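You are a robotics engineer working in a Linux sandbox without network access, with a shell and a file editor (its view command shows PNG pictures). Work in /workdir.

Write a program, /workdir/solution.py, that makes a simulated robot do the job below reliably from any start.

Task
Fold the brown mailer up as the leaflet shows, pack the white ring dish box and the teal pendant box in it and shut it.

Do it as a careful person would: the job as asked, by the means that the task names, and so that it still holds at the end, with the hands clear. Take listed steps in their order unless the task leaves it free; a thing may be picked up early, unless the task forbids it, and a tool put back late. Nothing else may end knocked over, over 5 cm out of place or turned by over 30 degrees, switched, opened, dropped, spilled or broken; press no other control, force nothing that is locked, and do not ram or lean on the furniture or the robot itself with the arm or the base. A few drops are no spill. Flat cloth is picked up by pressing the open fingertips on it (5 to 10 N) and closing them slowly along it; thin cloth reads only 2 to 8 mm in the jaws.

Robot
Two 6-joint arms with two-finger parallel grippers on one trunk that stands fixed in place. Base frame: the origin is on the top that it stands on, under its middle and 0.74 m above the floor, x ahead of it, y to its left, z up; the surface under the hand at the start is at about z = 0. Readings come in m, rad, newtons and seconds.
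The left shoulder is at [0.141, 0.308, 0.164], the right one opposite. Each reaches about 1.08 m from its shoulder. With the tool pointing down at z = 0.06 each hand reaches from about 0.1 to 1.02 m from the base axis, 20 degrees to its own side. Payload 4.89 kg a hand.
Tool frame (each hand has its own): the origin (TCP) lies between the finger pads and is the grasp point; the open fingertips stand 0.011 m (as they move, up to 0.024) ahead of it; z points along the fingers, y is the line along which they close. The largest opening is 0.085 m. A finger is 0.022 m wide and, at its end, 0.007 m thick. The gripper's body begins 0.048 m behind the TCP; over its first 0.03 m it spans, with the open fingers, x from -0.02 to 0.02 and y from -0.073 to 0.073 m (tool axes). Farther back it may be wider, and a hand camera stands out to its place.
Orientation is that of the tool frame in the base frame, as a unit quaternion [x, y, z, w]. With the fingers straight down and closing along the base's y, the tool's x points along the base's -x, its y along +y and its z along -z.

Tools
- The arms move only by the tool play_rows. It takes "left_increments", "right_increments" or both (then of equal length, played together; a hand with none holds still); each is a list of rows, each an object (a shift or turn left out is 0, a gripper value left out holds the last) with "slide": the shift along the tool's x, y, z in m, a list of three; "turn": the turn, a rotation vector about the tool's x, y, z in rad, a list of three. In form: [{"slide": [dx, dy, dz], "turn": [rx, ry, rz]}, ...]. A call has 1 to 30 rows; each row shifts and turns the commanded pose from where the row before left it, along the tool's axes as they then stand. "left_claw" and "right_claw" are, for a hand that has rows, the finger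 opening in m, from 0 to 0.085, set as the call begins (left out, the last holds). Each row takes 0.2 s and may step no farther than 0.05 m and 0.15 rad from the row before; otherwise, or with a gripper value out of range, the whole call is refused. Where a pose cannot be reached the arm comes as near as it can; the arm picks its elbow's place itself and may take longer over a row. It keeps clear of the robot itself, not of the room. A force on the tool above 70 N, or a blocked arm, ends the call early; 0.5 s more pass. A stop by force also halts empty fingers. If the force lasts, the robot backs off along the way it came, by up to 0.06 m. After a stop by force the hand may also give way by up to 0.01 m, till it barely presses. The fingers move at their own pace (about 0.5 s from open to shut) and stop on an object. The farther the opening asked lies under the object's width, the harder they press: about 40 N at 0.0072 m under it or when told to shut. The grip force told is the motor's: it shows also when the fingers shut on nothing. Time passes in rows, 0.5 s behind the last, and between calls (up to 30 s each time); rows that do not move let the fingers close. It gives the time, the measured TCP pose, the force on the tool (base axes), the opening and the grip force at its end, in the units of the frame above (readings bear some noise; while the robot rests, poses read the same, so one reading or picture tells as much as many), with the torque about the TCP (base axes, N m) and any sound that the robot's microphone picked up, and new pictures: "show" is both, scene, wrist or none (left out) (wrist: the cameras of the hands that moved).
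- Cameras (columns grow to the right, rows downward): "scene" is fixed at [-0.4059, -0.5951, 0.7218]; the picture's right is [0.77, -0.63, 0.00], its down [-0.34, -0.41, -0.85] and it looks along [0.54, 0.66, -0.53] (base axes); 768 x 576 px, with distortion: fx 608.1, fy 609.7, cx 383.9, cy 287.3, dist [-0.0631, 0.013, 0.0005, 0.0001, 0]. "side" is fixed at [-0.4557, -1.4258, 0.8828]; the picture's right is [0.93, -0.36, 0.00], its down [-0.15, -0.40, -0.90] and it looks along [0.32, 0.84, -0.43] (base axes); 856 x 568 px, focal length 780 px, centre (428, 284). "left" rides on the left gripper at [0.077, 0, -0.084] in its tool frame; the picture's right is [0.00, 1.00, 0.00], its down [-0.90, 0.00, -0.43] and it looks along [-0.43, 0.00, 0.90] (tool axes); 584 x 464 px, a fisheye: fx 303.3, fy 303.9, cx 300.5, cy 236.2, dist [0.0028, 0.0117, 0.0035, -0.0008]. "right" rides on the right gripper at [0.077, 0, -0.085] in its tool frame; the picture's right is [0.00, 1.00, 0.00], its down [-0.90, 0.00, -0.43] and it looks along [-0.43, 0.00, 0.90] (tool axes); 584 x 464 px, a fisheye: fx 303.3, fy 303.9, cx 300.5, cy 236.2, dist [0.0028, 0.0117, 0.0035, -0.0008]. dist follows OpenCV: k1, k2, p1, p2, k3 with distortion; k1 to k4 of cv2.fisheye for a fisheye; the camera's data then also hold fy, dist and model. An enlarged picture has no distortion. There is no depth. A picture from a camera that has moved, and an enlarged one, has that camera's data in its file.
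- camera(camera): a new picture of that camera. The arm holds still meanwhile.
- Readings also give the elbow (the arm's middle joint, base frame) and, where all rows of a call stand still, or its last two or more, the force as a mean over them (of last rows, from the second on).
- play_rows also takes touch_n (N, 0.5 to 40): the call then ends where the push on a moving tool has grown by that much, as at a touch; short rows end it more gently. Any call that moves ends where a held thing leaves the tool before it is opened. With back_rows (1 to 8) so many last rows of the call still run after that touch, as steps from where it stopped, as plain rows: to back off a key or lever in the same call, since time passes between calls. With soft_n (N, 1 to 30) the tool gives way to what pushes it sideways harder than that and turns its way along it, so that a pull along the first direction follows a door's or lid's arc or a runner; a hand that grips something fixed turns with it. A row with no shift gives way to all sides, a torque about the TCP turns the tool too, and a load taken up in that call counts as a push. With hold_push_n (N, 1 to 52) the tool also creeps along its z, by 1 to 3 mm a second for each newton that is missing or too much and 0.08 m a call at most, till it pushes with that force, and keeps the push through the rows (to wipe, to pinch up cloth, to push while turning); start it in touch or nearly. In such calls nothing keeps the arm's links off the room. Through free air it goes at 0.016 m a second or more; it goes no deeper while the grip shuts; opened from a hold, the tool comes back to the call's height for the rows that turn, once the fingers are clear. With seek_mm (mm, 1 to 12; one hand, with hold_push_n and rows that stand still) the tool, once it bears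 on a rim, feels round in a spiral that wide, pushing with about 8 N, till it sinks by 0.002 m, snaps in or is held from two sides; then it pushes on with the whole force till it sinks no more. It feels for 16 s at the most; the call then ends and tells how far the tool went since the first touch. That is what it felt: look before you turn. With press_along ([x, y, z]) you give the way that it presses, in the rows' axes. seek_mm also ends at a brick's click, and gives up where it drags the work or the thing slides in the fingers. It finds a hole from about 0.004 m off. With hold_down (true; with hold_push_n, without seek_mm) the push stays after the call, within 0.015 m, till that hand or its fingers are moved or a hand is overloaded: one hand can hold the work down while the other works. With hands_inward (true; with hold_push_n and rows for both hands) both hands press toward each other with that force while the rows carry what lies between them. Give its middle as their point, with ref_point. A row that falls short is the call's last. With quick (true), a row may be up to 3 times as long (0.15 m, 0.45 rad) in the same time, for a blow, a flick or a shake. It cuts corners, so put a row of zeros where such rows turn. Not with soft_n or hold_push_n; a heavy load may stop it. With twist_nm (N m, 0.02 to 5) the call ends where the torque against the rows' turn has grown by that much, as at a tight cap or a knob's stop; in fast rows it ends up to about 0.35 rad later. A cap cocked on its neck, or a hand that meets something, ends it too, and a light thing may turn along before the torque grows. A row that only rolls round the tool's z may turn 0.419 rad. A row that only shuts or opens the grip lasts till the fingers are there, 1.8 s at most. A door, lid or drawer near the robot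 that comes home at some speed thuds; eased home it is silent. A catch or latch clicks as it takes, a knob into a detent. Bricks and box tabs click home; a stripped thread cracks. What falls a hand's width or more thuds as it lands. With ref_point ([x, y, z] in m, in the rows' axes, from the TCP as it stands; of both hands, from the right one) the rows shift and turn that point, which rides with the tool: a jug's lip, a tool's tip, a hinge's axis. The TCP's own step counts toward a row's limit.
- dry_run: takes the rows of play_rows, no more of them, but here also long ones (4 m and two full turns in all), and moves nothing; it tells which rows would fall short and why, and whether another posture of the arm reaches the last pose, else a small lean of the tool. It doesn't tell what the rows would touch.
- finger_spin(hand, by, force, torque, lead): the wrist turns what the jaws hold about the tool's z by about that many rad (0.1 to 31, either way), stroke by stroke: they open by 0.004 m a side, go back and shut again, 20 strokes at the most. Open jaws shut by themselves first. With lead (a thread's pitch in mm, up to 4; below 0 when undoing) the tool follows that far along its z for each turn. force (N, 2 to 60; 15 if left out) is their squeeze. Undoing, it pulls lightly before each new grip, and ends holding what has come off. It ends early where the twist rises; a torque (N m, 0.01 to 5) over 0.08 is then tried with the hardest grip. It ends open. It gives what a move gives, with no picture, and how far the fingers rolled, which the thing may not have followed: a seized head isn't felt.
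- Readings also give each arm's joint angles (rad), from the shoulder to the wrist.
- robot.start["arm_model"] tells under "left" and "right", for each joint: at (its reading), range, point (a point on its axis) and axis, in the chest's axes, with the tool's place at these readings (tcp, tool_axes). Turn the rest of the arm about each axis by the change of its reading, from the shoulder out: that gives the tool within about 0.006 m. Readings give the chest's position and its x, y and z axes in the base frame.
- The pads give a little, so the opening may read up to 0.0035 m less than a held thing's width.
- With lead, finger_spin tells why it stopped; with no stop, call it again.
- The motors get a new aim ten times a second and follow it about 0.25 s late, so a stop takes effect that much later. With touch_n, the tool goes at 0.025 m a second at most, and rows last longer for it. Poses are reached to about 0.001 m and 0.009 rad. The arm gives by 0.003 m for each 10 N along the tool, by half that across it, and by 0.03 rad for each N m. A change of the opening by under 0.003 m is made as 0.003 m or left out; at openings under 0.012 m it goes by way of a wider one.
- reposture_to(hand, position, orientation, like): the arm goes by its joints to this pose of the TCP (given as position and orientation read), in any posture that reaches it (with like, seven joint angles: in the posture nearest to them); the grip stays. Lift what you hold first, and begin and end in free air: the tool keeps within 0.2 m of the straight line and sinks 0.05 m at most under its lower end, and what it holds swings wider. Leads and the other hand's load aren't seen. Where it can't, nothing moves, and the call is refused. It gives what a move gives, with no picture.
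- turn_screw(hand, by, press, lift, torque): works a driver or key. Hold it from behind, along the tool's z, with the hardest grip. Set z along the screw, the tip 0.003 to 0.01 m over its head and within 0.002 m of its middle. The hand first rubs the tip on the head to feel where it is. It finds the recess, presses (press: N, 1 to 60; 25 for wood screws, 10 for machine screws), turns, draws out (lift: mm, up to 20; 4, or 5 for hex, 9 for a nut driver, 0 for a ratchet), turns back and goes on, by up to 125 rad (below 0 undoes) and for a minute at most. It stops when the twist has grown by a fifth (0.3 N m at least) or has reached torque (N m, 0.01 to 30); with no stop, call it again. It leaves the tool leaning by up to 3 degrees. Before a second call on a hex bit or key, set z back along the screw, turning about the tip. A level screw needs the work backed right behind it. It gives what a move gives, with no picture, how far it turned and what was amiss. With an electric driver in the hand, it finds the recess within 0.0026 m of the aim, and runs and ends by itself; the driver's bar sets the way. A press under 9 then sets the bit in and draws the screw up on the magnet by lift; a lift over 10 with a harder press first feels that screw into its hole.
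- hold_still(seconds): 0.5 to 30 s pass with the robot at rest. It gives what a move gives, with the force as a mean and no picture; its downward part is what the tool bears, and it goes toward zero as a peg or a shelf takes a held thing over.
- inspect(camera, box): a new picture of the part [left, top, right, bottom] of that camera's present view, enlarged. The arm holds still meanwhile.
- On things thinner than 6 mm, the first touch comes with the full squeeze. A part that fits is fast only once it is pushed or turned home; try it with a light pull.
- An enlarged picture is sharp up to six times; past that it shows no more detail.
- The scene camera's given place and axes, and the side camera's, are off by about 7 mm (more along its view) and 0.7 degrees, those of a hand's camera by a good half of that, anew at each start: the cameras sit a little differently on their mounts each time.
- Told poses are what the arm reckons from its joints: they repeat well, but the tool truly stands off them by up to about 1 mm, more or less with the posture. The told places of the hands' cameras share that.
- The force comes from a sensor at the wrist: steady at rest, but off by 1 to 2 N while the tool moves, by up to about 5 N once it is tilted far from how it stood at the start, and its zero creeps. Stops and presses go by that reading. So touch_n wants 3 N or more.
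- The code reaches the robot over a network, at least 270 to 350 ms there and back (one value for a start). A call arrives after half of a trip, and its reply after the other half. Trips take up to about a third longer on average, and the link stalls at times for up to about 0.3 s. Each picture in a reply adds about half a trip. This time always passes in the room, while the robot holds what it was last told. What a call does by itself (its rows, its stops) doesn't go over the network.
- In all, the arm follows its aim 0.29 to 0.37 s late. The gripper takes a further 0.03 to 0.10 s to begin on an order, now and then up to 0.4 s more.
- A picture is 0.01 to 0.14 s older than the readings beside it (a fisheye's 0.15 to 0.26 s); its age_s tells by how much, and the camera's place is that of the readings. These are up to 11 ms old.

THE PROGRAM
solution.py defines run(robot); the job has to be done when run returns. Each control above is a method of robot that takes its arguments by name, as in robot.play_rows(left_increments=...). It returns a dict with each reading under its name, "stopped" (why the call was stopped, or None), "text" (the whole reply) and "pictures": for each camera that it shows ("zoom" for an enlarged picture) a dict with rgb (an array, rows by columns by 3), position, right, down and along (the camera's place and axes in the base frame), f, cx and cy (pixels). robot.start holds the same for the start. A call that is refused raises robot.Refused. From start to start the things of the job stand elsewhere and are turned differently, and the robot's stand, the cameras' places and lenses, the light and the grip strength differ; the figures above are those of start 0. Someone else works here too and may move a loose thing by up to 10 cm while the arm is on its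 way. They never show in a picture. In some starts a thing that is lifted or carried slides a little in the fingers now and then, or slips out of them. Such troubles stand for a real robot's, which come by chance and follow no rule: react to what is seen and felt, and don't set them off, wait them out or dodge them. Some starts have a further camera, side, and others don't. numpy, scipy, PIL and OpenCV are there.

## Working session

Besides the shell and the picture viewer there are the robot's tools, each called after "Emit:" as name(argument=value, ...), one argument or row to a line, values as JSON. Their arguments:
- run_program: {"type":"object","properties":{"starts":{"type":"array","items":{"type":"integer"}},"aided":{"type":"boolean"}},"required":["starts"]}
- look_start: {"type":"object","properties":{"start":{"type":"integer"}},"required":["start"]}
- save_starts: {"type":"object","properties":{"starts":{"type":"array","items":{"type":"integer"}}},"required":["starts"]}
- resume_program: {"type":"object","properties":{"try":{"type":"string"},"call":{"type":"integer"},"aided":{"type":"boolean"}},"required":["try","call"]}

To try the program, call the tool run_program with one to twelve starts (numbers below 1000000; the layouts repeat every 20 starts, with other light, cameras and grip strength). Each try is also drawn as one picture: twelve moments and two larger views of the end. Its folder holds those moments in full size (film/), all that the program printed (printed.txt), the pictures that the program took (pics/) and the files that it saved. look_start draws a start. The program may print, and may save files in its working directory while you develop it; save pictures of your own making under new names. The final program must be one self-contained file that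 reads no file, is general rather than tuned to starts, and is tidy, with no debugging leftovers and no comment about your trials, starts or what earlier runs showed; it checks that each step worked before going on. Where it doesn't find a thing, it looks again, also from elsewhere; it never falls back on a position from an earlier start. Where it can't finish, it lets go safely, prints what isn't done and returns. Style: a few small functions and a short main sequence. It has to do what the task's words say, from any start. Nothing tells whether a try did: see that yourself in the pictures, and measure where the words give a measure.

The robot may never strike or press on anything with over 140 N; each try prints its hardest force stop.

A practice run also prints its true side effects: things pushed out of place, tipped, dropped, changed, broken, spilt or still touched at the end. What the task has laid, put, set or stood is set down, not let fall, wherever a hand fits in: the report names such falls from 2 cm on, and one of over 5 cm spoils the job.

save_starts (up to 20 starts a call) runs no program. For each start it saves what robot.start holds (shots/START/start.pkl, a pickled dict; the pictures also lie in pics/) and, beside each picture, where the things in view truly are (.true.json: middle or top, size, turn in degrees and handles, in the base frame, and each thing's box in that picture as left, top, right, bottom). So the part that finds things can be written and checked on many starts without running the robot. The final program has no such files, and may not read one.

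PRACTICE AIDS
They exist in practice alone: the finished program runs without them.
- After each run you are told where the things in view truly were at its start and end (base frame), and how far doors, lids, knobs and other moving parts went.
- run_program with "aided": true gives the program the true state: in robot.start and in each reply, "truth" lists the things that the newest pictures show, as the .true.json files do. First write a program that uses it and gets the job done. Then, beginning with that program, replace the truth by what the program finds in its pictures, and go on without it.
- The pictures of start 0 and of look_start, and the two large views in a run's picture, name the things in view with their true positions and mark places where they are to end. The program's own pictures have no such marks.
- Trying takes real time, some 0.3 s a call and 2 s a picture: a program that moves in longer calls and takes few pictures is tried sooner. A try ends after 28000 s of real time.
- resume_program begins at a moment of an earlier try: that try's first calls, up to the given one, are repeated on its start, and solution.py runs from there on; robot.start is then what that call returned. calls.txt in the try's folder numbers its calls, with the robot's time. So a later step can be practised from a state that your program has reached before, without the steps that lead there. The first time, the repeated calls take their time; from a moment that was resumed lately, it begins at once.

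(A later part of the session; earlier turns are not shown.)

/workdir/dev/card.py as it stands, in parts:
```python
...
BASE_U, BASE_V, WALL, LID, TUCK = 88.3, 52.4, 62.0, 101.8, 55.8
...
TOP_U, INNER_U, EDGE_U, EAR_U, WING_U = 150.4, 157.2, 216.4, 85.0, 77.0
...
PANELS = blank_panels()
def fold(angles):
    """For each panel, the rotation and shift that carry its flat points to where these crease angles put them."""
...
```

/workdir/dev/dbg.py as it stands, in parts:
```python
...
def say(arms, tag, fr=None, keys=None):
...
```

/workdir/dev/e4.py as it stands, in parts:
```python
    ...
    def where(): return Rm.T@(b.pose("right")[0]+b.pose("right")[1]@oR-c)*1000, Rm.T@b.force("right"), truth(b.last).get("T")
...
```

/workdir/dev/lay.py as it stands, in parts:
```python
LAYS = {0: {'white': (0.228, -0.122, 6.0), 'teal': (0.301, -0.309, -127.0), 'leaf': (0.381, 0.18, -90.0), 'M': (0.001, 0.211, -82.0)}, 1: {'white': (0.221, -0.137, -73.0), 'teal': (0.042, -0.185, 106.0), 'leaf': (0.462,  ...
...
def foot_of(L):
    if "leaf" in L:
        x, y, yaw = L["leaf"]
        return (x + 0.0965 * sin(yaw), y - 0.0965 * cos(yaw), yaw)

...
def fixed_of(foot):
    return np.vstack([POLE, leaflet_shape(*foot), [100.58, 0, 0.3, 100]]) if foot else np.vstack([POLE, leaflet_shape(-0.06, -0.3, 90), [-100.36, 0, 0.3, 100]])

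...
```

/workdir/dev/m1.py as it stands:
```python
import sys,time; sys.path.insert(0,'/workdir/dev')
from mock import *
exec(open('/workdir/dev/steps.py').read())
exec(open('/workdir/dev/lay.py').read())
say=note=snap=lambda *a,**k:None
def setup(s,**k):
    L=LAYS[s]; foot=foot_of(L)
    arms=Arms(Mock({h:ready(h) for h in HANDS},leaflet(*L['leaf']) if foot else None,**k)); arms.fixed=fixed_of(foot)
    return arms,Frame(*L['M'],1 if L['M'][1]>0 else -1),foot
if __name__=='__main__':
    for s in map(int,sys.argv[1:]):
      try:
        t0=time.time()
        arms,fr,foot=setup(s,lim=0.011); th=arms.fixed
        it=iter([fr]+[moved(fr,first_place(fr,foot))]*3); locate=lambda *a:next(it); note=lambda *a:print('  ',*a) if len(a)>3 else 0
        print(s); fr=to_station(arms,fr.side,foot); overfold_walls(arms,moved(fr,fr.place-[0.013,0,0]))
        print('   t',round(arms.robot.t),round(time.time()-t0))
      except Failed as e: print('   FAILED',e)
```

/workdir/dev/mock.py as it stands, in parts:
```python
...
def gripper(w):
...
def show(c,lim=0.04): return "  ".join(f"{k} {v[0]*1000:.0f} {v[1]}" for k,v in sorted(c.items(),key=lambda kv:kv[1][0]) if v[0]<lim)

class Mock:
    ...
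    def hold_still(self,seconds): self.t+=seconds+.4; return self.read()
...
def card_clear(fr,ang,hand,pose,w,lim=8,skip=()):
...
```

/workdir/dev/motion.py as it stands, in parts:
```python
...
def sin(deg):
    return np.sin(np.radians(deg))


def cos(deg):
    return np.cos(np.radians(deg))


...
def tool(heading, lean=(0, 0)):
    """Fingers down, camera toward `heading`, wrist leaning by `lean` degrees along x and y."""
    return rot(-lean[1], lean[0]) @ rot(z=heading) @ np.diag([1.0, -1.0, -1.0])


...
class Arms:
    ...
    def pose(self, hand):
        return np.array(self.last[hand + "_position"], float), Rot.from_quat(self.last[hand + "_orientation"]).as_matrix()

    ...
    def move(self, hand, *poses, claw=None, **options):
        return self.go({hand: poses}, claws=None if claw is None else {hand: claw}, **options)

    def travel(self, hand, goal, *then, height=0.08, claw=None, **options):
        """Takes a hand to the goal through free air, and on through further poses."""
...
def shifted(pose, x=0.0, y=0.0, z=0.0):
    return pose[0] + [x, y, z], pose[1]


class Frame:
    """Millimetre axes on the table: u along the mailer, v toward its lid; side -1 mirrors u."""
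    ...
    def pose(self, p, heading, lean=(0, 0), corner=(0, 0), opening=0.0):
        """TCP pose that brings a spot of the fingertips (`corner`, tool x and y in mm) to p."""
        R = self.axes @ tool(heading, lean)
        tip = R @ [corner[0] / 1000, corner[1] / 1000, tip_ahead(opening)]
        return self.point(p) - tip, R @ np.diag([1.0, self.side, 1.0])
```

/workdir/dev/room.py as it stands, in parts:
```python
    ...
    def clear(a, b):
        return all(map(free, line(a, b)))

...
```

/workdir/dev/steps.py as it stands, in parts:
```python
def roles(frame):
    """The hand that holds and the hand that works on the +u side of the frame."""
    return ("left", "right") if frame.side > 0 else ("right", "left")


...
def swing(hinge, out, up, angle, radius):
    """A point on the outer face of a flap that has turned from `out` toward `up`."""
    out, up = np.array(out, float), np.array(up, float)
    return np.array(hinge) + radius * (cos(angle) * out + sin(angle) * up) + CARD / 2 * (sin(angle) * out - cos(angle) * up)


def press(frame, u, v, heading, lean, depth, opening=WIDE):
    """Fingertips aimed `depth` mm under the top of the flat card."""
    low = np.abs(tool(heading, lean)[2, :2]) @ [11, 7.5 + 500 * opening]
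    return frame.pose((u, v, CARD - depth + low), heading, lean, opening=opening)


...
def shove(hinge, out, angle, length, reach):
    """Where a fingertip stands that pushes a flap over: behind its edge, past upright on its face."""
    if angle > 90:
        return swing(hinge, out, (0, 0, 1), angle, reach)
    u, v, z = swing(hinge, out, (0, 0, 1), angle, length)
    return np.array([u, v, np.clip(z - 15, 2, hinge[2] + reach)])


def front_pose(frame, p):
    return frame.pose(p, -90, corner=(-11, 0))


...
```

```bash
cd /workdir && cut -c1-230 runs/009_start19/notes.txt | tail -32; echo; cut -c1-230 runs/010_start19/notes.txt | tail -22
```

```text
16 (array([ 36.4, 268.8,  13.7]), array([ 3.3, 11.9, -0.2]), array([-0.7, -7.5, 26.6]), 15.5, (0.109, 0.191, 0.002, -108.0, 0))
20 (array([ 36.3, 267.8,  17.5]), array([ 2.8, 11.2,  0. ]), array([-0.5, -7.6, 26.7]), 19.5, (0.109, 0.191, 0.002, -108.0, 0))
30 (array([ 36.2, 264.1,  25.9]), array([ 2.9, 11.4,  2.4]), array([-0.7, -7.6, 26.7]), 29.1, (0.109, 0.191, 0.002, -108.0, 0))
40 (array([ 36.1, 259.1,  33.9]), array([3.4, 9.6, 3. ]), array([-0.7, -7.6, 26.5]), 38.5, (0.109, 0.191, 0.002, -108.0, 0))
50 (array([ 36.1, 252.6,  40.9]), array([3.5, 9.1, 5.2]), array([-0.9, -7.9, 26.7]), 48.3, (0.109, 0.191, 0.002, -108.0, 0))
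90 (array([ 35.5, 218.3,  39.7]), array([0.9, 3.1, 1.3]), array([-0.8, -7.7, 26.6]), 88.1, (0.109, 0.191, 0.002, -108.0, 0))
top 90 (array([ 35.5, 218.2,  39.6]), array([0.7, 2.7, 1.7]), array([-0.8, -7.7, 26.6]), 88.2, (0.109, 0.191, 0.002, -108.0, 0))
 at 90 (array([ 35.5, 218.1,  39.6]), array([0.8, 2.9, 0.4]), array([-0.7, -7.5, 26.6]), 88.3, (0.109, 0.191, 0.002, -108.0, 0))
 free (array([ 35.2, 272.1,   5.2]), array([-0.4, -0. ,  0.4]), array([-0.6, -7.4, 26.4]), 48.4, (0.109, 0.191, 0.002, -108.0, 0))
 wait (array([ 35.3, 272. ,   5. ]), array([-0. , -0.3,  0.5]), array([-0.7, -6.7, 26.5]), 48.4, (0.109, 0.191, 0.002, -108.0, 0))
 back at 90 (array([ 35.1, 218.3,  40.1]), array([-0.6,  3.1, -0.8]), array([-0.7, -6.6, 26.4]), 88.4, (0.109, 0.191, 0.002, -108.0, 0))
top 110 (array([ 34.9, 205.8,  39.3]), array([-1.6,  3.2,  2.1]), array([-0.7, -6.7, 26.3]), 105.8, (0.109, 0.191, 0.002, -108.0, 0))
 at 90 (array([ 35.1, 218.5,  40.2]), array([-0.6,  1.1,  0.8]), array([-0.7, -6.7, 26.4]), 88.3, (0.109, 0.191, 0.002, -108.0, 0))
 free (array([ 34.9, 272.1,   5.5]), array([-0.1,  0.1,  0.6]), array([-0.7, -6.4, 26.3]), 55.5, (0.109, 0.191, 0.002, -108.0, 0))
 wait (array([ 35. , 271.9,   5.4]), array([ 0.4, -0.2,  0.8]), array([-0.7, -6.1, 26.4]), 55.4, (0.109, 0.191, 0.002, -108.0, 0))
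 back at 90 (array([ 34.4, 218.7,  39.9]), array([ 0.4,  2.1, -0.7]), array([-0.6, -5.9, 26.3]), 88.3, (0.109, 0.191, 0.002, -108.0, 0))
top 130 (array([ 34. , 193.1,  32.9]), array([-0.2,  1.6,  4.1]), array([-0.5, -5.8, 26.3]), 126.0, (0.109, 0.191, 0.002, -108.0, 0))
 at 90 (array([ 34.9, 217.7,  39.9]), array([0.2, 0.9, 0.8]), array([-0.8, -5.9, 26.3]), 89.1, (0.109, 0.191, 0.002, -108.0, 0))
 free (array([ 34.7, 272. ,   5.6]), array([-0. , -0.3,  0.9]), array([-0.7, -5.4, 26.2]), 60.4, (0.109, 0.191, 0.002, -108.0, 0))
 wait (array([ 34.7, 271.8,   5.5]), array([-0.1, -0.4,  0.8]), array([-0.6, -5.2, 26.2]), 60.4, (0.109, 0.191, 0.002, -108.0, 0))
 back at 90 (array([ 34.3, 218.8,  40. ]), array([-0.6,  1.4, -0.2]), array([-0.7, -5. , 26. ]), 88.4, (0.109, 0.191, 0.002, -108.0, 0))
top 150 (array([ 34. , 184.3,  23.3]), array([-1.2,  1.2,  4. ]), array([-0.6, -5. , 26. ]), 145.6, (0.109, 0.191, 0.002, -108.0, 0))
 at 90 (array([ 33.7, 217.8,  40. ]), array([ 0.1, -0.1,  0.3]), array([-0.7, -5.1, 26. ]), 89.2, (0.109, 0.191, 0.002, -108.0, 0))
 free (array([ 34.3, 272.4,   5.9]), array([-0.7, -0.4,  1. ]), array([-0.5, -4.9, 26. ]), 60.8, (0.109, 0.191, 0.002, -108.0, 0))
 wait (array([ 34.5, 272.3,   5.8]), array([-0.8, -0.7,  1.4]), array([-0.8, -4.5, 25.9]), 60.8, (0.109, 0.191, 0.002, -108.0, 0))
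 back at 90 (array([ 33.9, 218.5,  40.7]), array([0.7, 0.5, 0.6]), array([-0.6, -4.3, 25.6]), 88.7, (0.11, 0.191, 0.002, -108.0, 0))
top 165 (array([ 33.2, 179.5,  14.5]), array([ 0.5, -0.6,  4.4]), array([-0.7, -4.4, 25.8]), 160.7, (0.11, 0.191, 0.002, -108.0, 0))
 at 90 (array([ 33.7, 218.1,  40.7]), array([-0.4, -0. ,  0.7]), array([-0.7, -4.1, 25.7]), 89.1, (0.11, 0.191, 0.002, -108.0, 0))
 free (array([ 33.4, 272.6,   5.9]), array([-0.2, -0.3,  0.8]), array([-0.8, -3.8, 25.4]), 67.6, (0.11, 0.191, 0.002, -108.0, 0))
 wait (array([ 33.5, 272.6,   5.7]), array([-0.3, -0.6,  1. ]), array([-0.6, -3.8, 25.6]), 67.6, (0.11, 0.191, 0.002, -108.0, 0))
 back at 90 (array([ 32.9, 218.3,  41. ]), array([-0.6,  1.2,  0.9]), array([-0.8, -3.5, 25.3]), 89.1, (0.11, 0.191, 0.002, -108.0, 0))
rel t=129.3 L [-3.3, 1.7, 25.4] R [-0.1, -0.2, 0.4] M=(0.11, 0.191, 0.002, -108.0, 0) T=86.3 llw=0.6 rlw=0.6

 free (array([ 35. , 268.3,  34. ]), array([-0.7, -0.5,  0.6]), 46.0)
again 90 (array([ 35.3, 216.8,  34.6]), array([-0.5,  2.9,  1. ]), 89.7)
 free (array([ 35. , 268.2,  34.4]), array([ 0.5, -0.3,  1.1]), 47.8)
held 90 (array([ 35.2, 217.3,  34.8]), array([1.4, 3. , 1.1]), 89.6)
 free (array([ 34.7, 268.5,  34.3]), array([ 0.8, -0.3,  0.3]), 51.9)
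to 60 (array([ 34.7, 244.5,  34.7]), array([-0.2,  3.1,  1.5]), 60.1)
 free (array([ 35.2, 268. ,  34. ]), array([-0.4, -0.1,  0.3]), 51.9)
to 70 (array([ 35.5, 236.1,  35.1]), array([-0.3,  2. ,  0.9]), 69.9)
 free (array([ 34.9, 268.4,  34.2]), array([-0. , -0.6,  0.8]), 51.9)
to 80 (array([ 35. , 226.8,  34. ]), array([0.3, 2. , 1.4]), 80.0)
 free (array([ 34.8, 267.9,  34.2]), array([-0.2, -0.3,  0.8]), 51.9)
top 110 (array([ 35.1, 205.9,  33. ]), array([-0.4,  5. ,  1.3]), 108.5)
 free (array([ 35.5, 268.1,  34.5]), array([ 0.4, -0.9,  0.7]), 57.0)
top 130 (array([ 34.9, 196.2,  28.7]), array([1. , 4.3, 2.6]), 126.4)
 free (array([ 34.9, 268.3,  34.6]), array([-0.6, -0.8,  0.7]), 65.1)
top 130 (array([ 35.3, 197. ,  28.9]), array([0.6, 3.6, 1.2]), 125.4)
 free (array([ 35.3, 268.1,  34. ]), array([-0.4, -0.4,  0.6]), 68.4)
top 150 (array([ 34.6, 188.2,  20.7]), array([-1.7,  2.6,  2.8]), 145.5)
 free (array([ 35. , 268.6,  33.9]), array([ 0.1, -0.3,  0.6]), 76.7)
top 170 (array([ 34.7, 183.2,  10.4]), array([-0.3,  1.1,  4.4]), 164.7)
 free (array([ 35.5, 268.3,  34.6]), array([-0. ,  0.1,  0.8]), 87.0)
 wait (array([ 35.4, 268.2,  34.6]), array([ 0.2, -0.2,  0.5]), 87.0)
```

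```bash
cd /workdir && cat > dev/e11.py <<'EOF'

def main(arms, robot):
    arms.fixed = fixed_of(foot_of(LAYS[0]))
    frame = Frame(0.203, -0.118, -90, 1)
    holder, worker = roles(frame)
    back = lambda a: frame.pose(shove((5, BASE_V, 1.5), (0, 1, 0), a, WALL + LID + 3, np.interp(a, (90, 125), (115, 58))), -90, (0, 8), (11, 0))
    arms.move(worker, *[back(a) for a in (62, 75, 90, 100, 110, 120)], step=0.02, show="wrist")
    say(arms, "back 120", frame)
    for a in (126, 131, 136, 141, 146):
        arms.move(worker, back(a), step=0.02, show="wrist")
        say(arms, f"back {a}", frame)
    for hold in (0, 10, 30, 60):
        if hold:
            arms.move(worker, *[back(a) for a in (90, 110, 130, 146)])
            for i in range(0, hold, 30):
                arms.last = arms.robot.hold_still(seconds=min(hold, 30))
            say(arms, f"held {hold}", frame)
        arms.move(worker, *[back(a) for a in (130, 115, 100, 90, 80, 70, 60)], show="wrist")
        say(arms, "back free", frame)
    front = lambda a: front_pose(frame, shove((25, -BASE_V, 1.5), (0, -1, 0), a, WALL, 45))
    arms.travel(worker, shifted(front(25), z=0.1), front(25), height=0.28, show="wrist")
    say(arms, "before front", frame)
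    arms.move(worker, *[front(a) for a in (45, 60, 75, 90, 105, 120)], step=0.01, show="wrist")
    say(arms, "front 120", frame)
    for a in (128, 136, 142, 148, 154):
        arms.move(worker, front(a), step=0.02, show="wrist")
        say(arms, f"front {a}", frame)
    arms.last = arms.robot.hold_still(seconds=10)
    arms.move(worker, *[front(a) for a in (130, 110, 90, 75, 60)], show="wrist")
    say(arms, "front free", frame)
EOF
./mk -r 025_start0 54 motion card room cam dbg steps lay e11
```

```text
(no output)
```

Emit:
resume_program(
  try="025_start0",
  call=54,
  aided=true,
)

```text
start 0: the program ran to its end; ended at 331 s after 26 calls; force stops 0; side effects: parcel left back ear is still touched; parcel left side is still touched; parcel left roll is still touched; picture: runs/026_start0/film.png
truly, at the start (base frame, m): brown mailer middle [0.001, 0.211, 0.002], turned -82.0 degrees; white ring dish box middle [0.228, -0.122, 0.01], turned 6.0 degrees; brown mailer inside top [0.005, 0.211, 0.003], turned -82.0 degrees; teal pendant box middle [0.301, -0.309, 0.009], turned -127.0 degrees; mailer leaflet middle [0.381, 0.18, 0.133], turned -90.0 degrees; brown mailer right lid wing middle [0.179, 0.135, 0.002], turned to 0.0 degrees (shut 90.0, open 0.0)
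truly, at the end (base frame, m): brown mailer middle [0.204, -0.117, 0.003], turned -90.0 degrees; white ring dish box middle [0.47, -0.29, 0.01], turned 90.0 degrees; teal pendant box middle [0.381, -0.39, 0.009], turned -90.0 degrees; brown mailer left wall top middle [0.204, 0.036, 0.001], turned to 2.5 degrees (shut 90.0, open 0.0); brown mailer left outer wall middle [0.204, 0.002, 0.003], turned to -2.8 degrees (shut 90.0, open 0.0); brown mailer left inner wall middle [0.204, 0.07, 0.002], turned to 1.1 degrees (shut 90.0, open 0.0); brown mailer front wall middle [0.151, -0.118, 0.033], turned to 89.7 degrees (shut 90.0, open 0.0); brown mailer left back ear middle [0.258, -0.01, 0.034], turned to -4.5 degrees (shut 90.0, open 0.0); brown mailer left front ear middle [0.144, -0.011, 0.033], turned to -17.4 degrees (shut 90.0, open 0.0); brown mailer right front ear middle [0.144, -0.225, 0.031], turned to -17.4 degrees (shut 90.0, open 0.0); brown mailer left lid wing middle [0.283, -0.019, 0.109], turned to -5.1 degrees (shut 90.0, open 0.0); brown mailer right outer wall middle [0.203, -0.237, 0.002], turned to 0.8 degrees (shut 90.0, open 0.0); brown mailer back wall middle [0.256, -0.118, 0.034], turned to 89.9 degrees (shut 90.0, open 0.0); brown mailer right wall top middle [0.203, -0.271, 0.002], turned to 0.1 degrees (shut 90.0, open 0.0); brown mailer right back ear middle [0.26, -0.226, 0.031], turned to -10.1 degrees (shut 90.0, open 0.0); brown mailer lid middle [0.281, -0.119, 0.109], turned to -29.3 degrees (shut 90.0, open 0.0)
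truly, parts that move: brown mailer right lid wing turns from 90 (shut) to 0 (open) degrees: 0 at the start, 0 to 0.7 on the way, 0.6 at the end; brown mailer right inner wall turns from 90 (shut) to 0 (open) degrees: 0 at the start, 0 to 0 on the way, -0 at the end; brown mailer right back ear turns from 90 (shut) to 0 (open) degrees: 0 at the start, -23.4 to 0.4 on the way, -10.1 at the end; brown mailer right outer wall turns from 90 (shut) to 0 (open) degrees: -0 at the start, -0 to 0.9 on the way, 0.8 at the end; brown mailer lid turns from 90 (shut) to 0 (open) degrees: -0 at the start, -61.8 to 7.2 on the way, -29.3 at the end; brown mailer right front ear turns from 90 (shut) to 0 (open) degrees: -0 at the start, -36.8 to -0 on the way, -17.4 at the end; brown mailer tuck flap turns from 90 (shut) to 0 (open) degrees: -0 at the start, -11 to 83.3 on the way, 42.2 at the end; brown mailer back wall turns from 90 (shut) to 0 (open) degrees: -0 at the start, -0.1 to 146.1 on the way, 89.9 at the end
```

```bash
cd /workdir && cut -c1-200 $(./last)/notes.txt
```

```text
#55 back 120 t=173.6 L[ 2 -6 33]e8.8 R[-4  2  9]e3.9 B=119.9 F=40.4 L=-29.1 M=(0.203, -0.118, 0.002, -90.0, 0) T=63.5 lbe=-8.0 llw=-5.3
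#56 back 126 t=175.0 L[ 3 -6 33]e8.8 R[-2  0 11]e3.6 B=122.5 F=40.4 L=-34.4 M=(0.203, -0.118, 0.002, -90.0, 0) T=75.9 lbe=-8.0 llw=-5.3
#57 back 131 t=176.5 L[ 3 -6 33]e8.8 R[-3  1  9]e3.2 B=127.8 F=40.4 L=-39.8 M=(0.203, -0.118, 0.002, -90.0, 0) T=76.5 llw=-5.2
#58 back 136 t=177.9 L[ 2 -6 33]e8.7 R[-2  0  8]e2.9 B=133.1 F=40.4 L=-45.2 M=(0.203, -0.118, 0.002, -90.0, 0) T=76.7 llw=-5.2
#59 back 141 t=179.3 L[ 2 -6 34]e8.7 R[-2  1 10]e4.0 B=136.7 F=40.4 L=-48.7 M=(0.203, -0.118, 0.002, -90.0, 0) T=76.7 llw=-5.2
#60 back 146 t=180.8 L[ 2 -6 33]e8.7 R[-2  3 14]e5.3 B=140.1 F=40.4 L=-52.2 M=(0.203, -0.118, 0.002, -90.0, 0) T=76.7 lbe=-6.4 llw=-5.2 rbe=-6.1
#61 back free t=183.4 L[ 3 -6 33]e8.8 R[0 0 0]e1.9 B=77.1 F=40.4 L=-19.8 M=(0.203, -0.118, 0.002, -90.0, 0) T=40.1 lbe=2.7 llw=-5.2
#63 held 10 t=196.7 L[ 2 -5 33]e8.7 R[-2  2 10]e3.2 B=142.2 F=40.4 L=-54.7 M=(0.203, -0.118, 0.002, -90.0, 0) T=77.6 lbe=-12.6 llw=-5.2 rbe=-12.6
#64 back free t=199.1 L[ 2 -6 33]e8.8 R[-1 -1  0]e1.5 B=82.5 F=40.4 L=-24.5 M=(0.203, -0.118, 0.002, -90.0, 0) T=42.2 llw=-5.2
#66 held 30 t=232.4 L[ 3 -5 32]e8.7 R[-2 -1 10]e2.5 B=146.0 F=40.4 L=-61.5 M=(0.203, -0.118, 0.002, -90.0, 0) T=56.6 lbe=-23.0 llw=-5.2 rbe=-23.0
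#67 back free t=234.9 L[ 3 -5 32]e8.7 R[0 0 0]e2.0 B=92.4 F=40.4 L=-28.9 M=(0.203, -0.118, 0.002, -90.0, 1) T=42.3 lbe=-5.1 llw=-5.2 rbe=-9.9
#70 held 60 t=299.0 L[ 4 -3 30]e8.6 R[-3 -1 10]e3.1 B=146.0 F=40.4 L=-61.7 M=(0.203, -0.118, 0.002, -90.0, 0) T=57.2 lbe=-23.4 llw=-5.1 rbe=-23.4
#71 back free t=301.4 L[ 4 -3 29]e8.6 R[ 0 -1  0]e1.7 B=91.8 F=40.4 L=-29.3 M=(0.202, -0.118, 0.003, -90.0, 1) T=42.2 lbe=-4.4 llw=-5.1 low=-2.9 rbe=-10.1
#72 before front t=306.5 L[ 3 -3 29]e8.6 R[0 0 0]e0.0 B=90.3 F=40.4 L=-29.3 M=(0.202, -0.118, 0.003, -90.0, 1) lbe=-4.2 llw=-5.1 low=-3.0 rbe=-10.1
#73 front 120 t=310.4 L[ 3 -3 29]e8.6 R[-1 -4  1]e1.1 B=90.1 F=120.6 L=-29.3 M=(0.202, -0.118, 0.003, -90.0, 1) lbe=-4.1 llw=-5.1 low=-3.0 rbe=-10.1
#74 front 128 t=311.8 L[ 3 -3 30]e8.6 R[ 0 -4  0]e1.1 B=90.1 F=128.7 L=-29.3 M=(0.202, -0.118, 0.003, -90.0, 1) lbe=-4.1 llw=-5.1 low=-3.0 rbe=-10.1
#75 front 136 t=313.2 L[ 4 -3 29]e8.6 R[-1 -6  2]e1.6 B=90.0 F=136.0 L=-29.3 M=(0.202, -0.118, 0.003, -90.0, 1) lbe=-4.1 llw=-5.1 low=-3.0 rbe=-10.1
#76 front 142 t=314.6 L[ 3 -2 29]e8.6 R[-1 -9  6]e2.5 B=90.0 F=139.5 L=-29.3 M=(0.203, -0.118, 0.003, -90.0, 1) lbe=-4.0 lfe=-4.8 llw=-5.1 low=-2.9 rbe=-10.1 rfe=-5.1
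#77 front 148 t=316.1 L[ 4 -2 30]e8.6 R[ -1 -12  12]e4.0 B=89.9 F=142.9 L=-29.3 M=(0.203, -0.117, 0.003, -90.0, 1) lbe=-4.1 lfe=-11.2 llw=-5.1 low=-2.9 rbe=-10.1 rfe=-11.2
#78 front 154 t=317.5 L[ 3 -2 29]e8.5 R[  1 -14  17]e5.8 B=89.9 F=146.7 L=-29.3 M=(0.203, -0.117, 0.003, -90.0, 1) lbe=-4.5 lfe=-20.1 llw=-5.1 low=-2.7 rbe=-10.1 rfe=-20.1
#80 front free t=330.6 L[ 3 -2 30]e8.6 R[0 0 0]e0.9 B=89.9 F=89.7 L=-29.3 M=(0.204, -0.117, 0.003, -90.0, 1) lbe=-4.5 lfe=-17.4 llw=-5.1 low=-2.8 rbe=-10.1 rfe=-17.4
```

```bash
cd /workdir
cat dev/m4.py; echo ------; cat dev/m3.py | head -60; head -3 runs/026_start0/calls.txt; tail -2 runs/026_start0/calls.txt
```

```text
from m1 import *
import itertools,time
def plans(frame,flap):
    out=PANELS[flap][1][1]; crease=PANELS[flap][2]*out; L=TUCK if flap=='tuck' else WALL
    for side,u,lean,hl,hd in itertools.product((1,-1),(-34,0,34) if flap=='tuck' else (-50,-25,25,50),(7,20),((0,22),(-18,14),(18,14),(-28,0),(28,0)),(0,180)):
        f=Frame(*frame.place,side); H,W=roles(f)
        hp=press(f,u,crease-out*92,-90*out,(hl[0],-out*hl[1]),0,0)
        edge=lambda a,r:f.pose(swing((u,crease,1.2),(0,out,0),(0,0,1),a,r),hd,(0,out*lean),(0,-25*out*cos(hd)),0.05)
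        yield (side,u,lean,hl,hd),[{H:(hp,0),W:(edge(a,r),0.05)} for a,r in ((0,L+6),(52,L-6))]
for s in range(20):
    L=LAY[s]; m=L['brown mailer']; lf=L.get('mailer leaflet'); fr=Frame(*m['centre'][:2],m['yaw'])
    th=[leaflet_shape(*(np.array(lf['centre'])+rot(z=lf['yaw'])@[0,-0.0965,0])[:2],lf['yaw'])] if lf else []
    t=time.time();o=[]
    for flap in ('tuck','front'):
        R=sorted([(round(1000*min(room(m,th) for m in ms)),k) for k,ms in plans(fr,flap)],reverse=True)
        o+=[max(r for r in R if r[1][0]==sd) for sd in (1,-1)]
    print(s,*[x for x in o if x[0]>0],round(time.time()-t,1))
------
import sys,re; sys.path.insert(0,'/workdir/dev')
from mock import *
O=pickle.load(open('/workdir/runs/015_start9/probe.pkl','rb'))
print(O[0][2])
for k,(h,path,msg,P,w) in enumerate(O):
    if not msg: print(k,'free'); continue
    t=str(list(msg.values())[0]); n=int(re.search(r'(\d+)',t).group(1))
    if n<3: continue
    P=dict(P); P[h]=path[n-1]
    c=clear(P,w); hd,ln=heading_and_lean(P[h][1])
    keys=['r self','r elbow','r reach'] if k<30 else ['r pole'] if k<70 else ['arms']
    print(k,(P[h][0]*1000).round().astype(int),round(hd),ln.round().astype(int),' '.join(f"{c[x][0]*1000:.0f} {c[x][1]}" for x in keys), t.split('would')[1][6:20] if 'would' in t and k<30 else '')
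1 4.5 s play_rows
2 9.6 s play_rows
3 11.0 s play_rows
79 328.5 s hold_still
80 330.6 s play_rows
```

View /workdir/runs/026_start0/film.png

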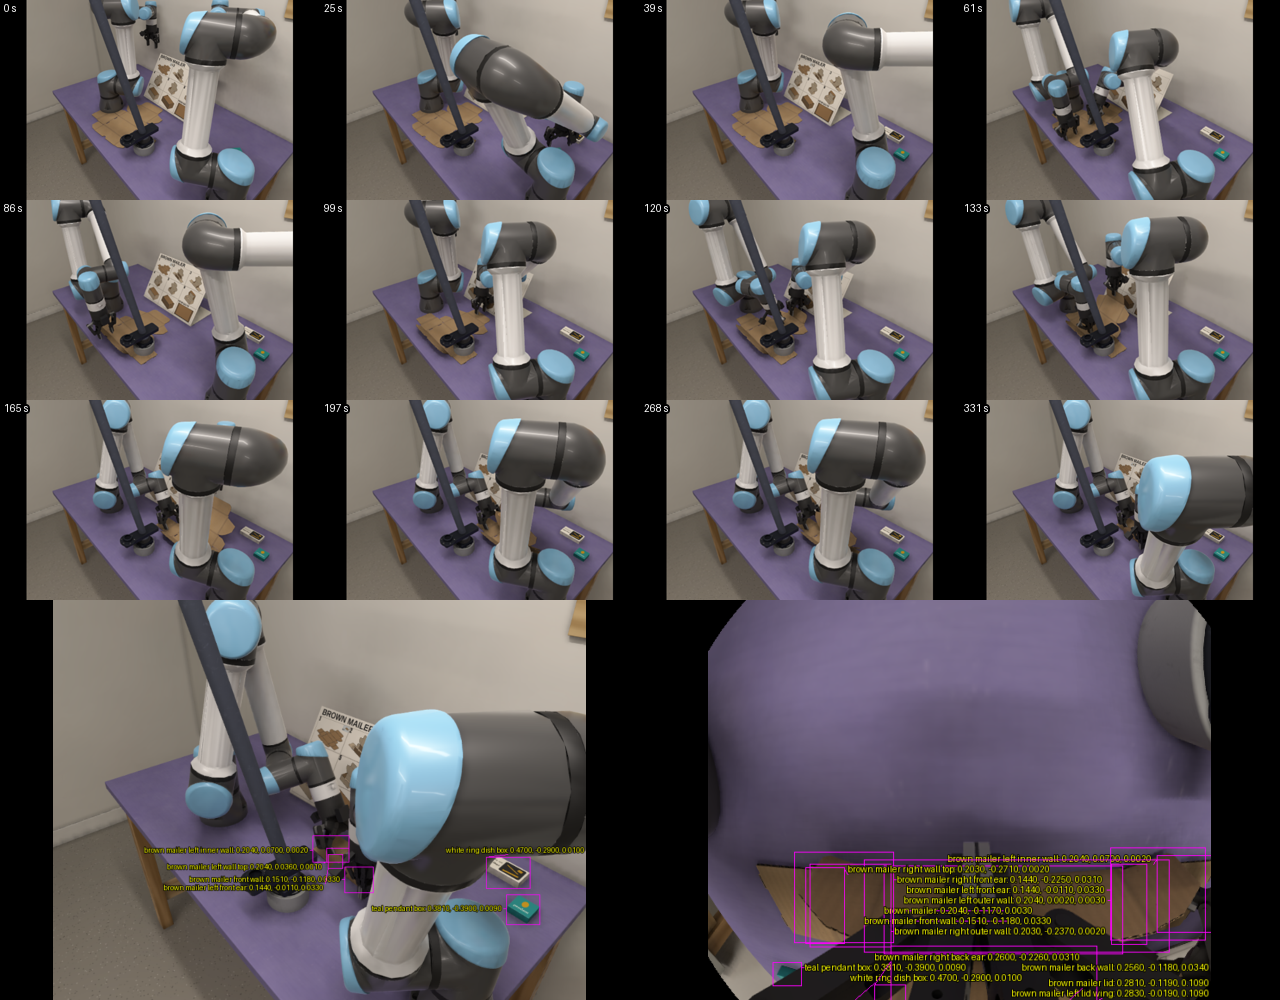

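```bash
cd /workdir && cat > dev/m5.py <<'EOF'
from m1 import *
def flap_contact(fr, ang, name, pose, w, lo=-60):
    """angle to which the gripper pushes this flap, and the touching point"""
    par,out,cr,ol=PANELS[name]; R,t=fold(ang)[par]
    g,nm=gripper(w); P=((pose[0]+g@pose[1].T)-fr.origin)@fr.axes*1000
    Q=(P-t)@R; o=np.array(out,float); a=np.abs(o[::-1])
    d=Q[:,:2]@o-cr; z=Q[:,2]-1.5; r=np.hypot(d,z); al=Q[:,:2]@a
    flat=np.outer(cr+r,o)+np.outer(al,a); ol=np.array(ol,'f')
    m=np.where((r<140))[0]; m=np.array([i for i in m if cv2.pointPolygonTest(ol,(float(flat[i,0]),float(flat[i,1])),False)>=0],int)
    if not len(m): return None
    ph=(np.degrees(np.arctan2(z[m],d[m])+np.arcsin(np.minimum(1,1.5/r[m])))-lo+30)%360+lo-30
    i=m[ph.argmax()]; return round(ph.max()),str(nm[i]),round(r[i]),np.round(P[i]).astype(int).tolist()
def ear_pose(fr,s,a,r=34):
    lean=(np.interp(a,(0,90,170),(47,42,30)),np.interp(a,(0,50,110,170),(8,3,-12,-22))) if s>0 else (28,np.interp(a,(30,150),(-8,2)))
    n=np.array([-sin(a),-s*cos(a),0])
    R=tool(-90,lean)
    corner=np.clip((n@R)[:2]*4,-1,1)*[11,7.5]
    p=swing((EAR_U,s*BASE_V,0),(1,0,0),(0,-s,0),a,r)
    p[2]=5+np.abs(R[2,:2])@[11,7.5]+R[2,:2]@corner
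    return fr.pose(p,-90,lean,corner)
if __name__=='__main__':
    arms,_,foot=setup(0); fr=Frame(0.204,-0.117,-90,-1); H,W=roles(fr)
    hold=press(fr,-62,-15,-90,(0,-3),0,0)
    for s,name in ((-1,'front ear+'),(1,'back ear+')):
        for a in (-35,0,30,60,90,110,130,150,165):
            ang={'front':88,'back':88,'tuck':15,'front ear+':85,name:max(a,0)}
            p=ear_pose(fr,s,a); g=p[0]+gripper(0)[0]@p[1].T
            print(name,a,flap_contact(fr,ang,name,p,0),'zmin',round(g[:,2].min()*1000,1),card_clear(fr,ang,W,p,0,6,(name,'base','outer+')),show(clear({H:hold,W:p},{H:0,W:0},arms.robot.leaf),0.03))
    print(card_clear(fr,ang,H,hold,0,20,('base',)))
EOF
python3 dev/m5.py
```

```text
front ear+ -35 (-28, 'pad', 48, [127, -77, 35]) zmin 5.0 {} l pole 1 camera/plate  r elbow 17   r self 23 w2/upper
front ear+ 0 (1, 'pad', 40, [125, -54, 8]) zmin 5.0 {} l pole 9 camera/plate  r elbow 17   r self 23 w2/upper
front ear+ 30 (31, 'pad', 34, [115, -37, 15]) zmin 5.0 {} l pole 12 camera/plate  r elbow 17   r self 23 w2/upper
front ear+ 60 (60, 'pad', 34, [103, -24, 14]) zmin 5.0 {} l pole 7 camera/plate  r elbow 17   r self 23 w2/upper
front ear+ 90 (94, 'follower', 27, [85, -26, 20]) zmin 5.0 {} l pole 16 camera/plate  r elbow 17   r self 23 w2/upper
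front ear+ 110 (110, 'follower', 38, [73, -17, 20]) zmin 5.0 {} r elbow 17   r self 23 w2/upper  l pole 27 camera/plate
front ear+ 130 (130, 'pad', 34, [64, -25, 12]) zmin 5.0 {} r elbow 17   r self 23 w2/upper  l pole 25 camera/plate
front ear+ 150 (149, 'pad', 34, [56, -34, 13]) zmin 5.0 {} r elbow 17   l pole 22 camera/plate  r self 23 w2/upper
front ear+ 165 (165, 'pad', 35, [52, -42, 13]) zmin 5.0 {'front': (np.float64(4.1), 'link', [85, -54, 57])} r elbow 17   l pole 19 camera/plate  r self 23 w2/upper
back ear+ -35 (-27, 'pad', 46, [126, 75, 20]) zmin 5.0 {} l leaf 1 cyl  r elbow 17   r self 23 w2/upper
back ear+ 0 (1, 'pad', 38, [123, 54, 8]) zmin 5.0 {} l leaf 2 back  r elbow 17   r self 23 w2/upper
back ear+ 30 (31, 'pad', 34, [115, 37, 17]) zmin 5.0 {} l leaf 15 back  r elbow 17   r self 23 w2/upper
back ear+ 60 (60, 'pad', 34, [103, 24, 16]) zmin 5.0 {'wing+': (np.float64(5.4), 'coupler', [123, 56, 100])} r elbow 17   r self 23 w2/upper
back ear+ 90 (91, 'pad', 44, [86, 9, 15]) zmin 5.0 {} r elbow 17   r self 23 w2/upper
back ear+ 110 (110, 'pad', 35, [75, 20, 19]) zmin 5.0 {'front ear+': (np.float64(-1.0), 'follower', [89, -9, 45])} r elbow 17   r self 23 w2/upper  l pole 24 camera/plate
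back ear+ 130 (129, 'pad', 35, [64, 25, 19]) zmin 5.0 {'front ear+': (np.float64(-0.7), 'follower', [89, -6, 43])} r elbow 17   l pole 22 camera/plate  r self 23 w2/upper
back ear+ 150 (149, 'pad', 34, [56, 34, 20]) zmin 5.0 {'front ear+': (np.float64(0.1), 'link', [89, -12, 50])} r elbow 17   r self 23 w2/upper  l pole 24 camera/plate
back ear+ 165 (165, 'pad', 37, [49, 42, 20]) zmin 5.0 {'front ear+': (np.float64(0.3), 'link', [89, -6, 47])} r elbow 17   r self 23 w2/upper  l pole 28 camera/plate
{'front': (np.float64(15.4), 'link', [-70, -54, 60]), 'front ear-': (np.float64(17.9), 'link', [-85, -54, 61]), 'outer-': (np.float64(14.3), 'follower', [-88, -23, 2])}
```

```bash
cd /workdir && python3 - <<'EOF'
import sys; sys.path.insert(0,'dev')
from m5 import *
def ear_pose(fr,s,a,hd,lean,r=34):
    n=np.array([-sin(a),-s*cos(a),0])
    R=tool(hd,lean)
    corner=np.clip((n@R)[:2]*4,-1,1)*[11,7.5]
    p=swing((EAR_U,s*BASE_V,0),(1,0,0),(0,-s,0),a,r)
    p[2]=5+np.abs(R[2,:2])@[11,7.5]+R[2,:2]@corner
    return fr.pose(p,hd,lean,corner)
arms,_,foot=setup(0); fr=Frame(0.204,-0.117,-90,-1); H,W=roles(fr)
hold=press(fr,-55,-15,-90,(0,0),0,0)
for s,name,hd,ln in ((1,'back ear+',lambda a:-90,lambda a:(np.interp(a,(90,165),(46,35)),np.interp(a,(30,165),(-4,-20)))),
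   (-1,'front ear+',lambda a:-60,lambda a:(25,0)),(-1,'front ear+',lambda a:-90,lambda a:(22,4)),(-1,'front ear+',lambda a:-90,lambda a:(np.interp(a,(0,80),(5,26)),0))):
    for a in (-25,0,30,60,90,110,130,150,165):
        ang={'front':88,'back':88,'tuck':15,'back ear+':87,name:max(a,0)}
        p=ear_pose(fr,s,a,hd(a),ln(a))
        print(name,a,flap_contact(fr,ang,name,p,0),{k:(float(v[0]),v[1]) for k,v in card_clear(fr,ang,W,p,0,8,(name,'base','outer+')).items()},show(clear({H:hold,W:p},{H:0,W:0},arms.robot.leaf),0.022))
EOF
```

```text
back ear+ -25 (-12, 'follower', 46, [130, 65, 44]) {'wing+': (0.8, 'coupler')} l leaf 1 pad
back ear+ 0 (6, 'follower', 41, [126, 51, 49]) {} l leaf 8 pad
back ear+ 30 (31, 'pad', 34, [115, 37, 16]) {} l elbow 15 
back ear+ 60 (60, 'pad', 34, [103, 24, 16]) {} l elbow 15 
back ear+ 90 (91, 'pad', 42, [86, 11, 16]) {} 
back ear+ 110 (110, 'pad', 35, [75, 20, 20]) {} 
back ear+ 130 (129, 'pad', 35, [64, 25, 20]) {} l pole 21 camera/plate
back ear+ 150 (149, 'pad', 34, [56, 34, 20]) {} 
back ear+ 165 (165, 'pad', 38, [49, 42, 20]) {'wing+': (4.4, 'back')} 
front ear+ -25 (-13, 'follower', 48, [131, -65, 26]) {} l pole 11 body/plate
front ear+ 0 (3, 'follower', 46, [131, -52, 17]) {} 
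front ear+ 30 (31, 'pad', 40, [120, -34, 10]) {} 
front ear+ 60 (60, 'pad', 34, [103, -24, 15]) {} 
front ear+ 90 (90, 'pad', 34, [86, -18, 15]) {} 
front ear+ 110 (114, 'follower', 35, [73, -21, 22]) {'front': (4.9, 'coupler')} 
front ear+ 130 (141, 'follower', 23, [68, -39, 57]) {'back ear+': (-1.0, 'follower')} 
front ear+ 150 (165, 'follower', 27, [59, -46, 57]) {'front': (5.1, 'coupler'), 'back ear+': (2.0, 'follower')} 
front ear+ 165 (180, 'follower', 30, [55, -53, 54]) {'front': (-0.8, 'follower'), 'back ear+': (7.7, 'follower')} l pole 15 camera/plate
front ear+ -25 (-10, 'follower', 47, [131, -64, 46]) {} l pole 19 camera/plate
front ear+ 0 (16, 'follower', 25, [109, -49, 59]) {} 
front ear+ 30 (40, 'follower', 34, [112, -33, 52]) {} 
front ear+ 60 (68, 'follower', 37, [100, -20, 52]) {} 
front ear+ 90 (96, 'follower', 26, [84, -28, 57]) {} 
front ear+ 110 (112, 'follower', 39, [72, -18, 50]) {'back ear+': (-0.2, 'follower'), 'wing+': (0.2, 'back')} 
front ear+ 130 (130, 'pad', 34, [64, -25, 12]) {'back ear+': (4.3, 'follower'), 'wing+': (5.4, 'back')} 
front ear+ 150 (149, 'pad', 34, [56, -34, 12]) {} 
front ear+ 165 (165, 'pad', 35, [52, -42, 12]) {'front': (6.0, 'link')} 
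front ear+ -25 (270, 'follower', 34, [83, -89, 52]) {} l pole 15 camera/pole
front ear+ 0 (32, 'follower', 8, [92, -51, 58]) {'front': (2.8, 'coupler')} l pole 15 camera/plate
front ear+ 30 (48, 'follower', 27, [105, -35, 56]) {} l pole 16 camera/plate
front ear+ 60 (68, 'follower', 34, [100, -23, 52]) {} l pole 16 camera/plate
front ear+ 90 (94, 'follower', 27, [85, -26, 19]) {} 
front ear+ 110 (111, 'follower', 39, [73, -16, 19]) {'back ear+': (1.3, 'pad')} 
front ear+ 130 (130, 'pad', 34, [64, -25, 12]) {'back ear+': (6.5, 'follower')} 
front ear+ 150 (150, 'pad', 34, [56, -34, 12]) {} l pole 21 camera/plate
front ear+ 165 (165, 'pad', 35, [52, -42, 12]) {'front': (2.2, 'link')} l pole 16 camera/plate
```

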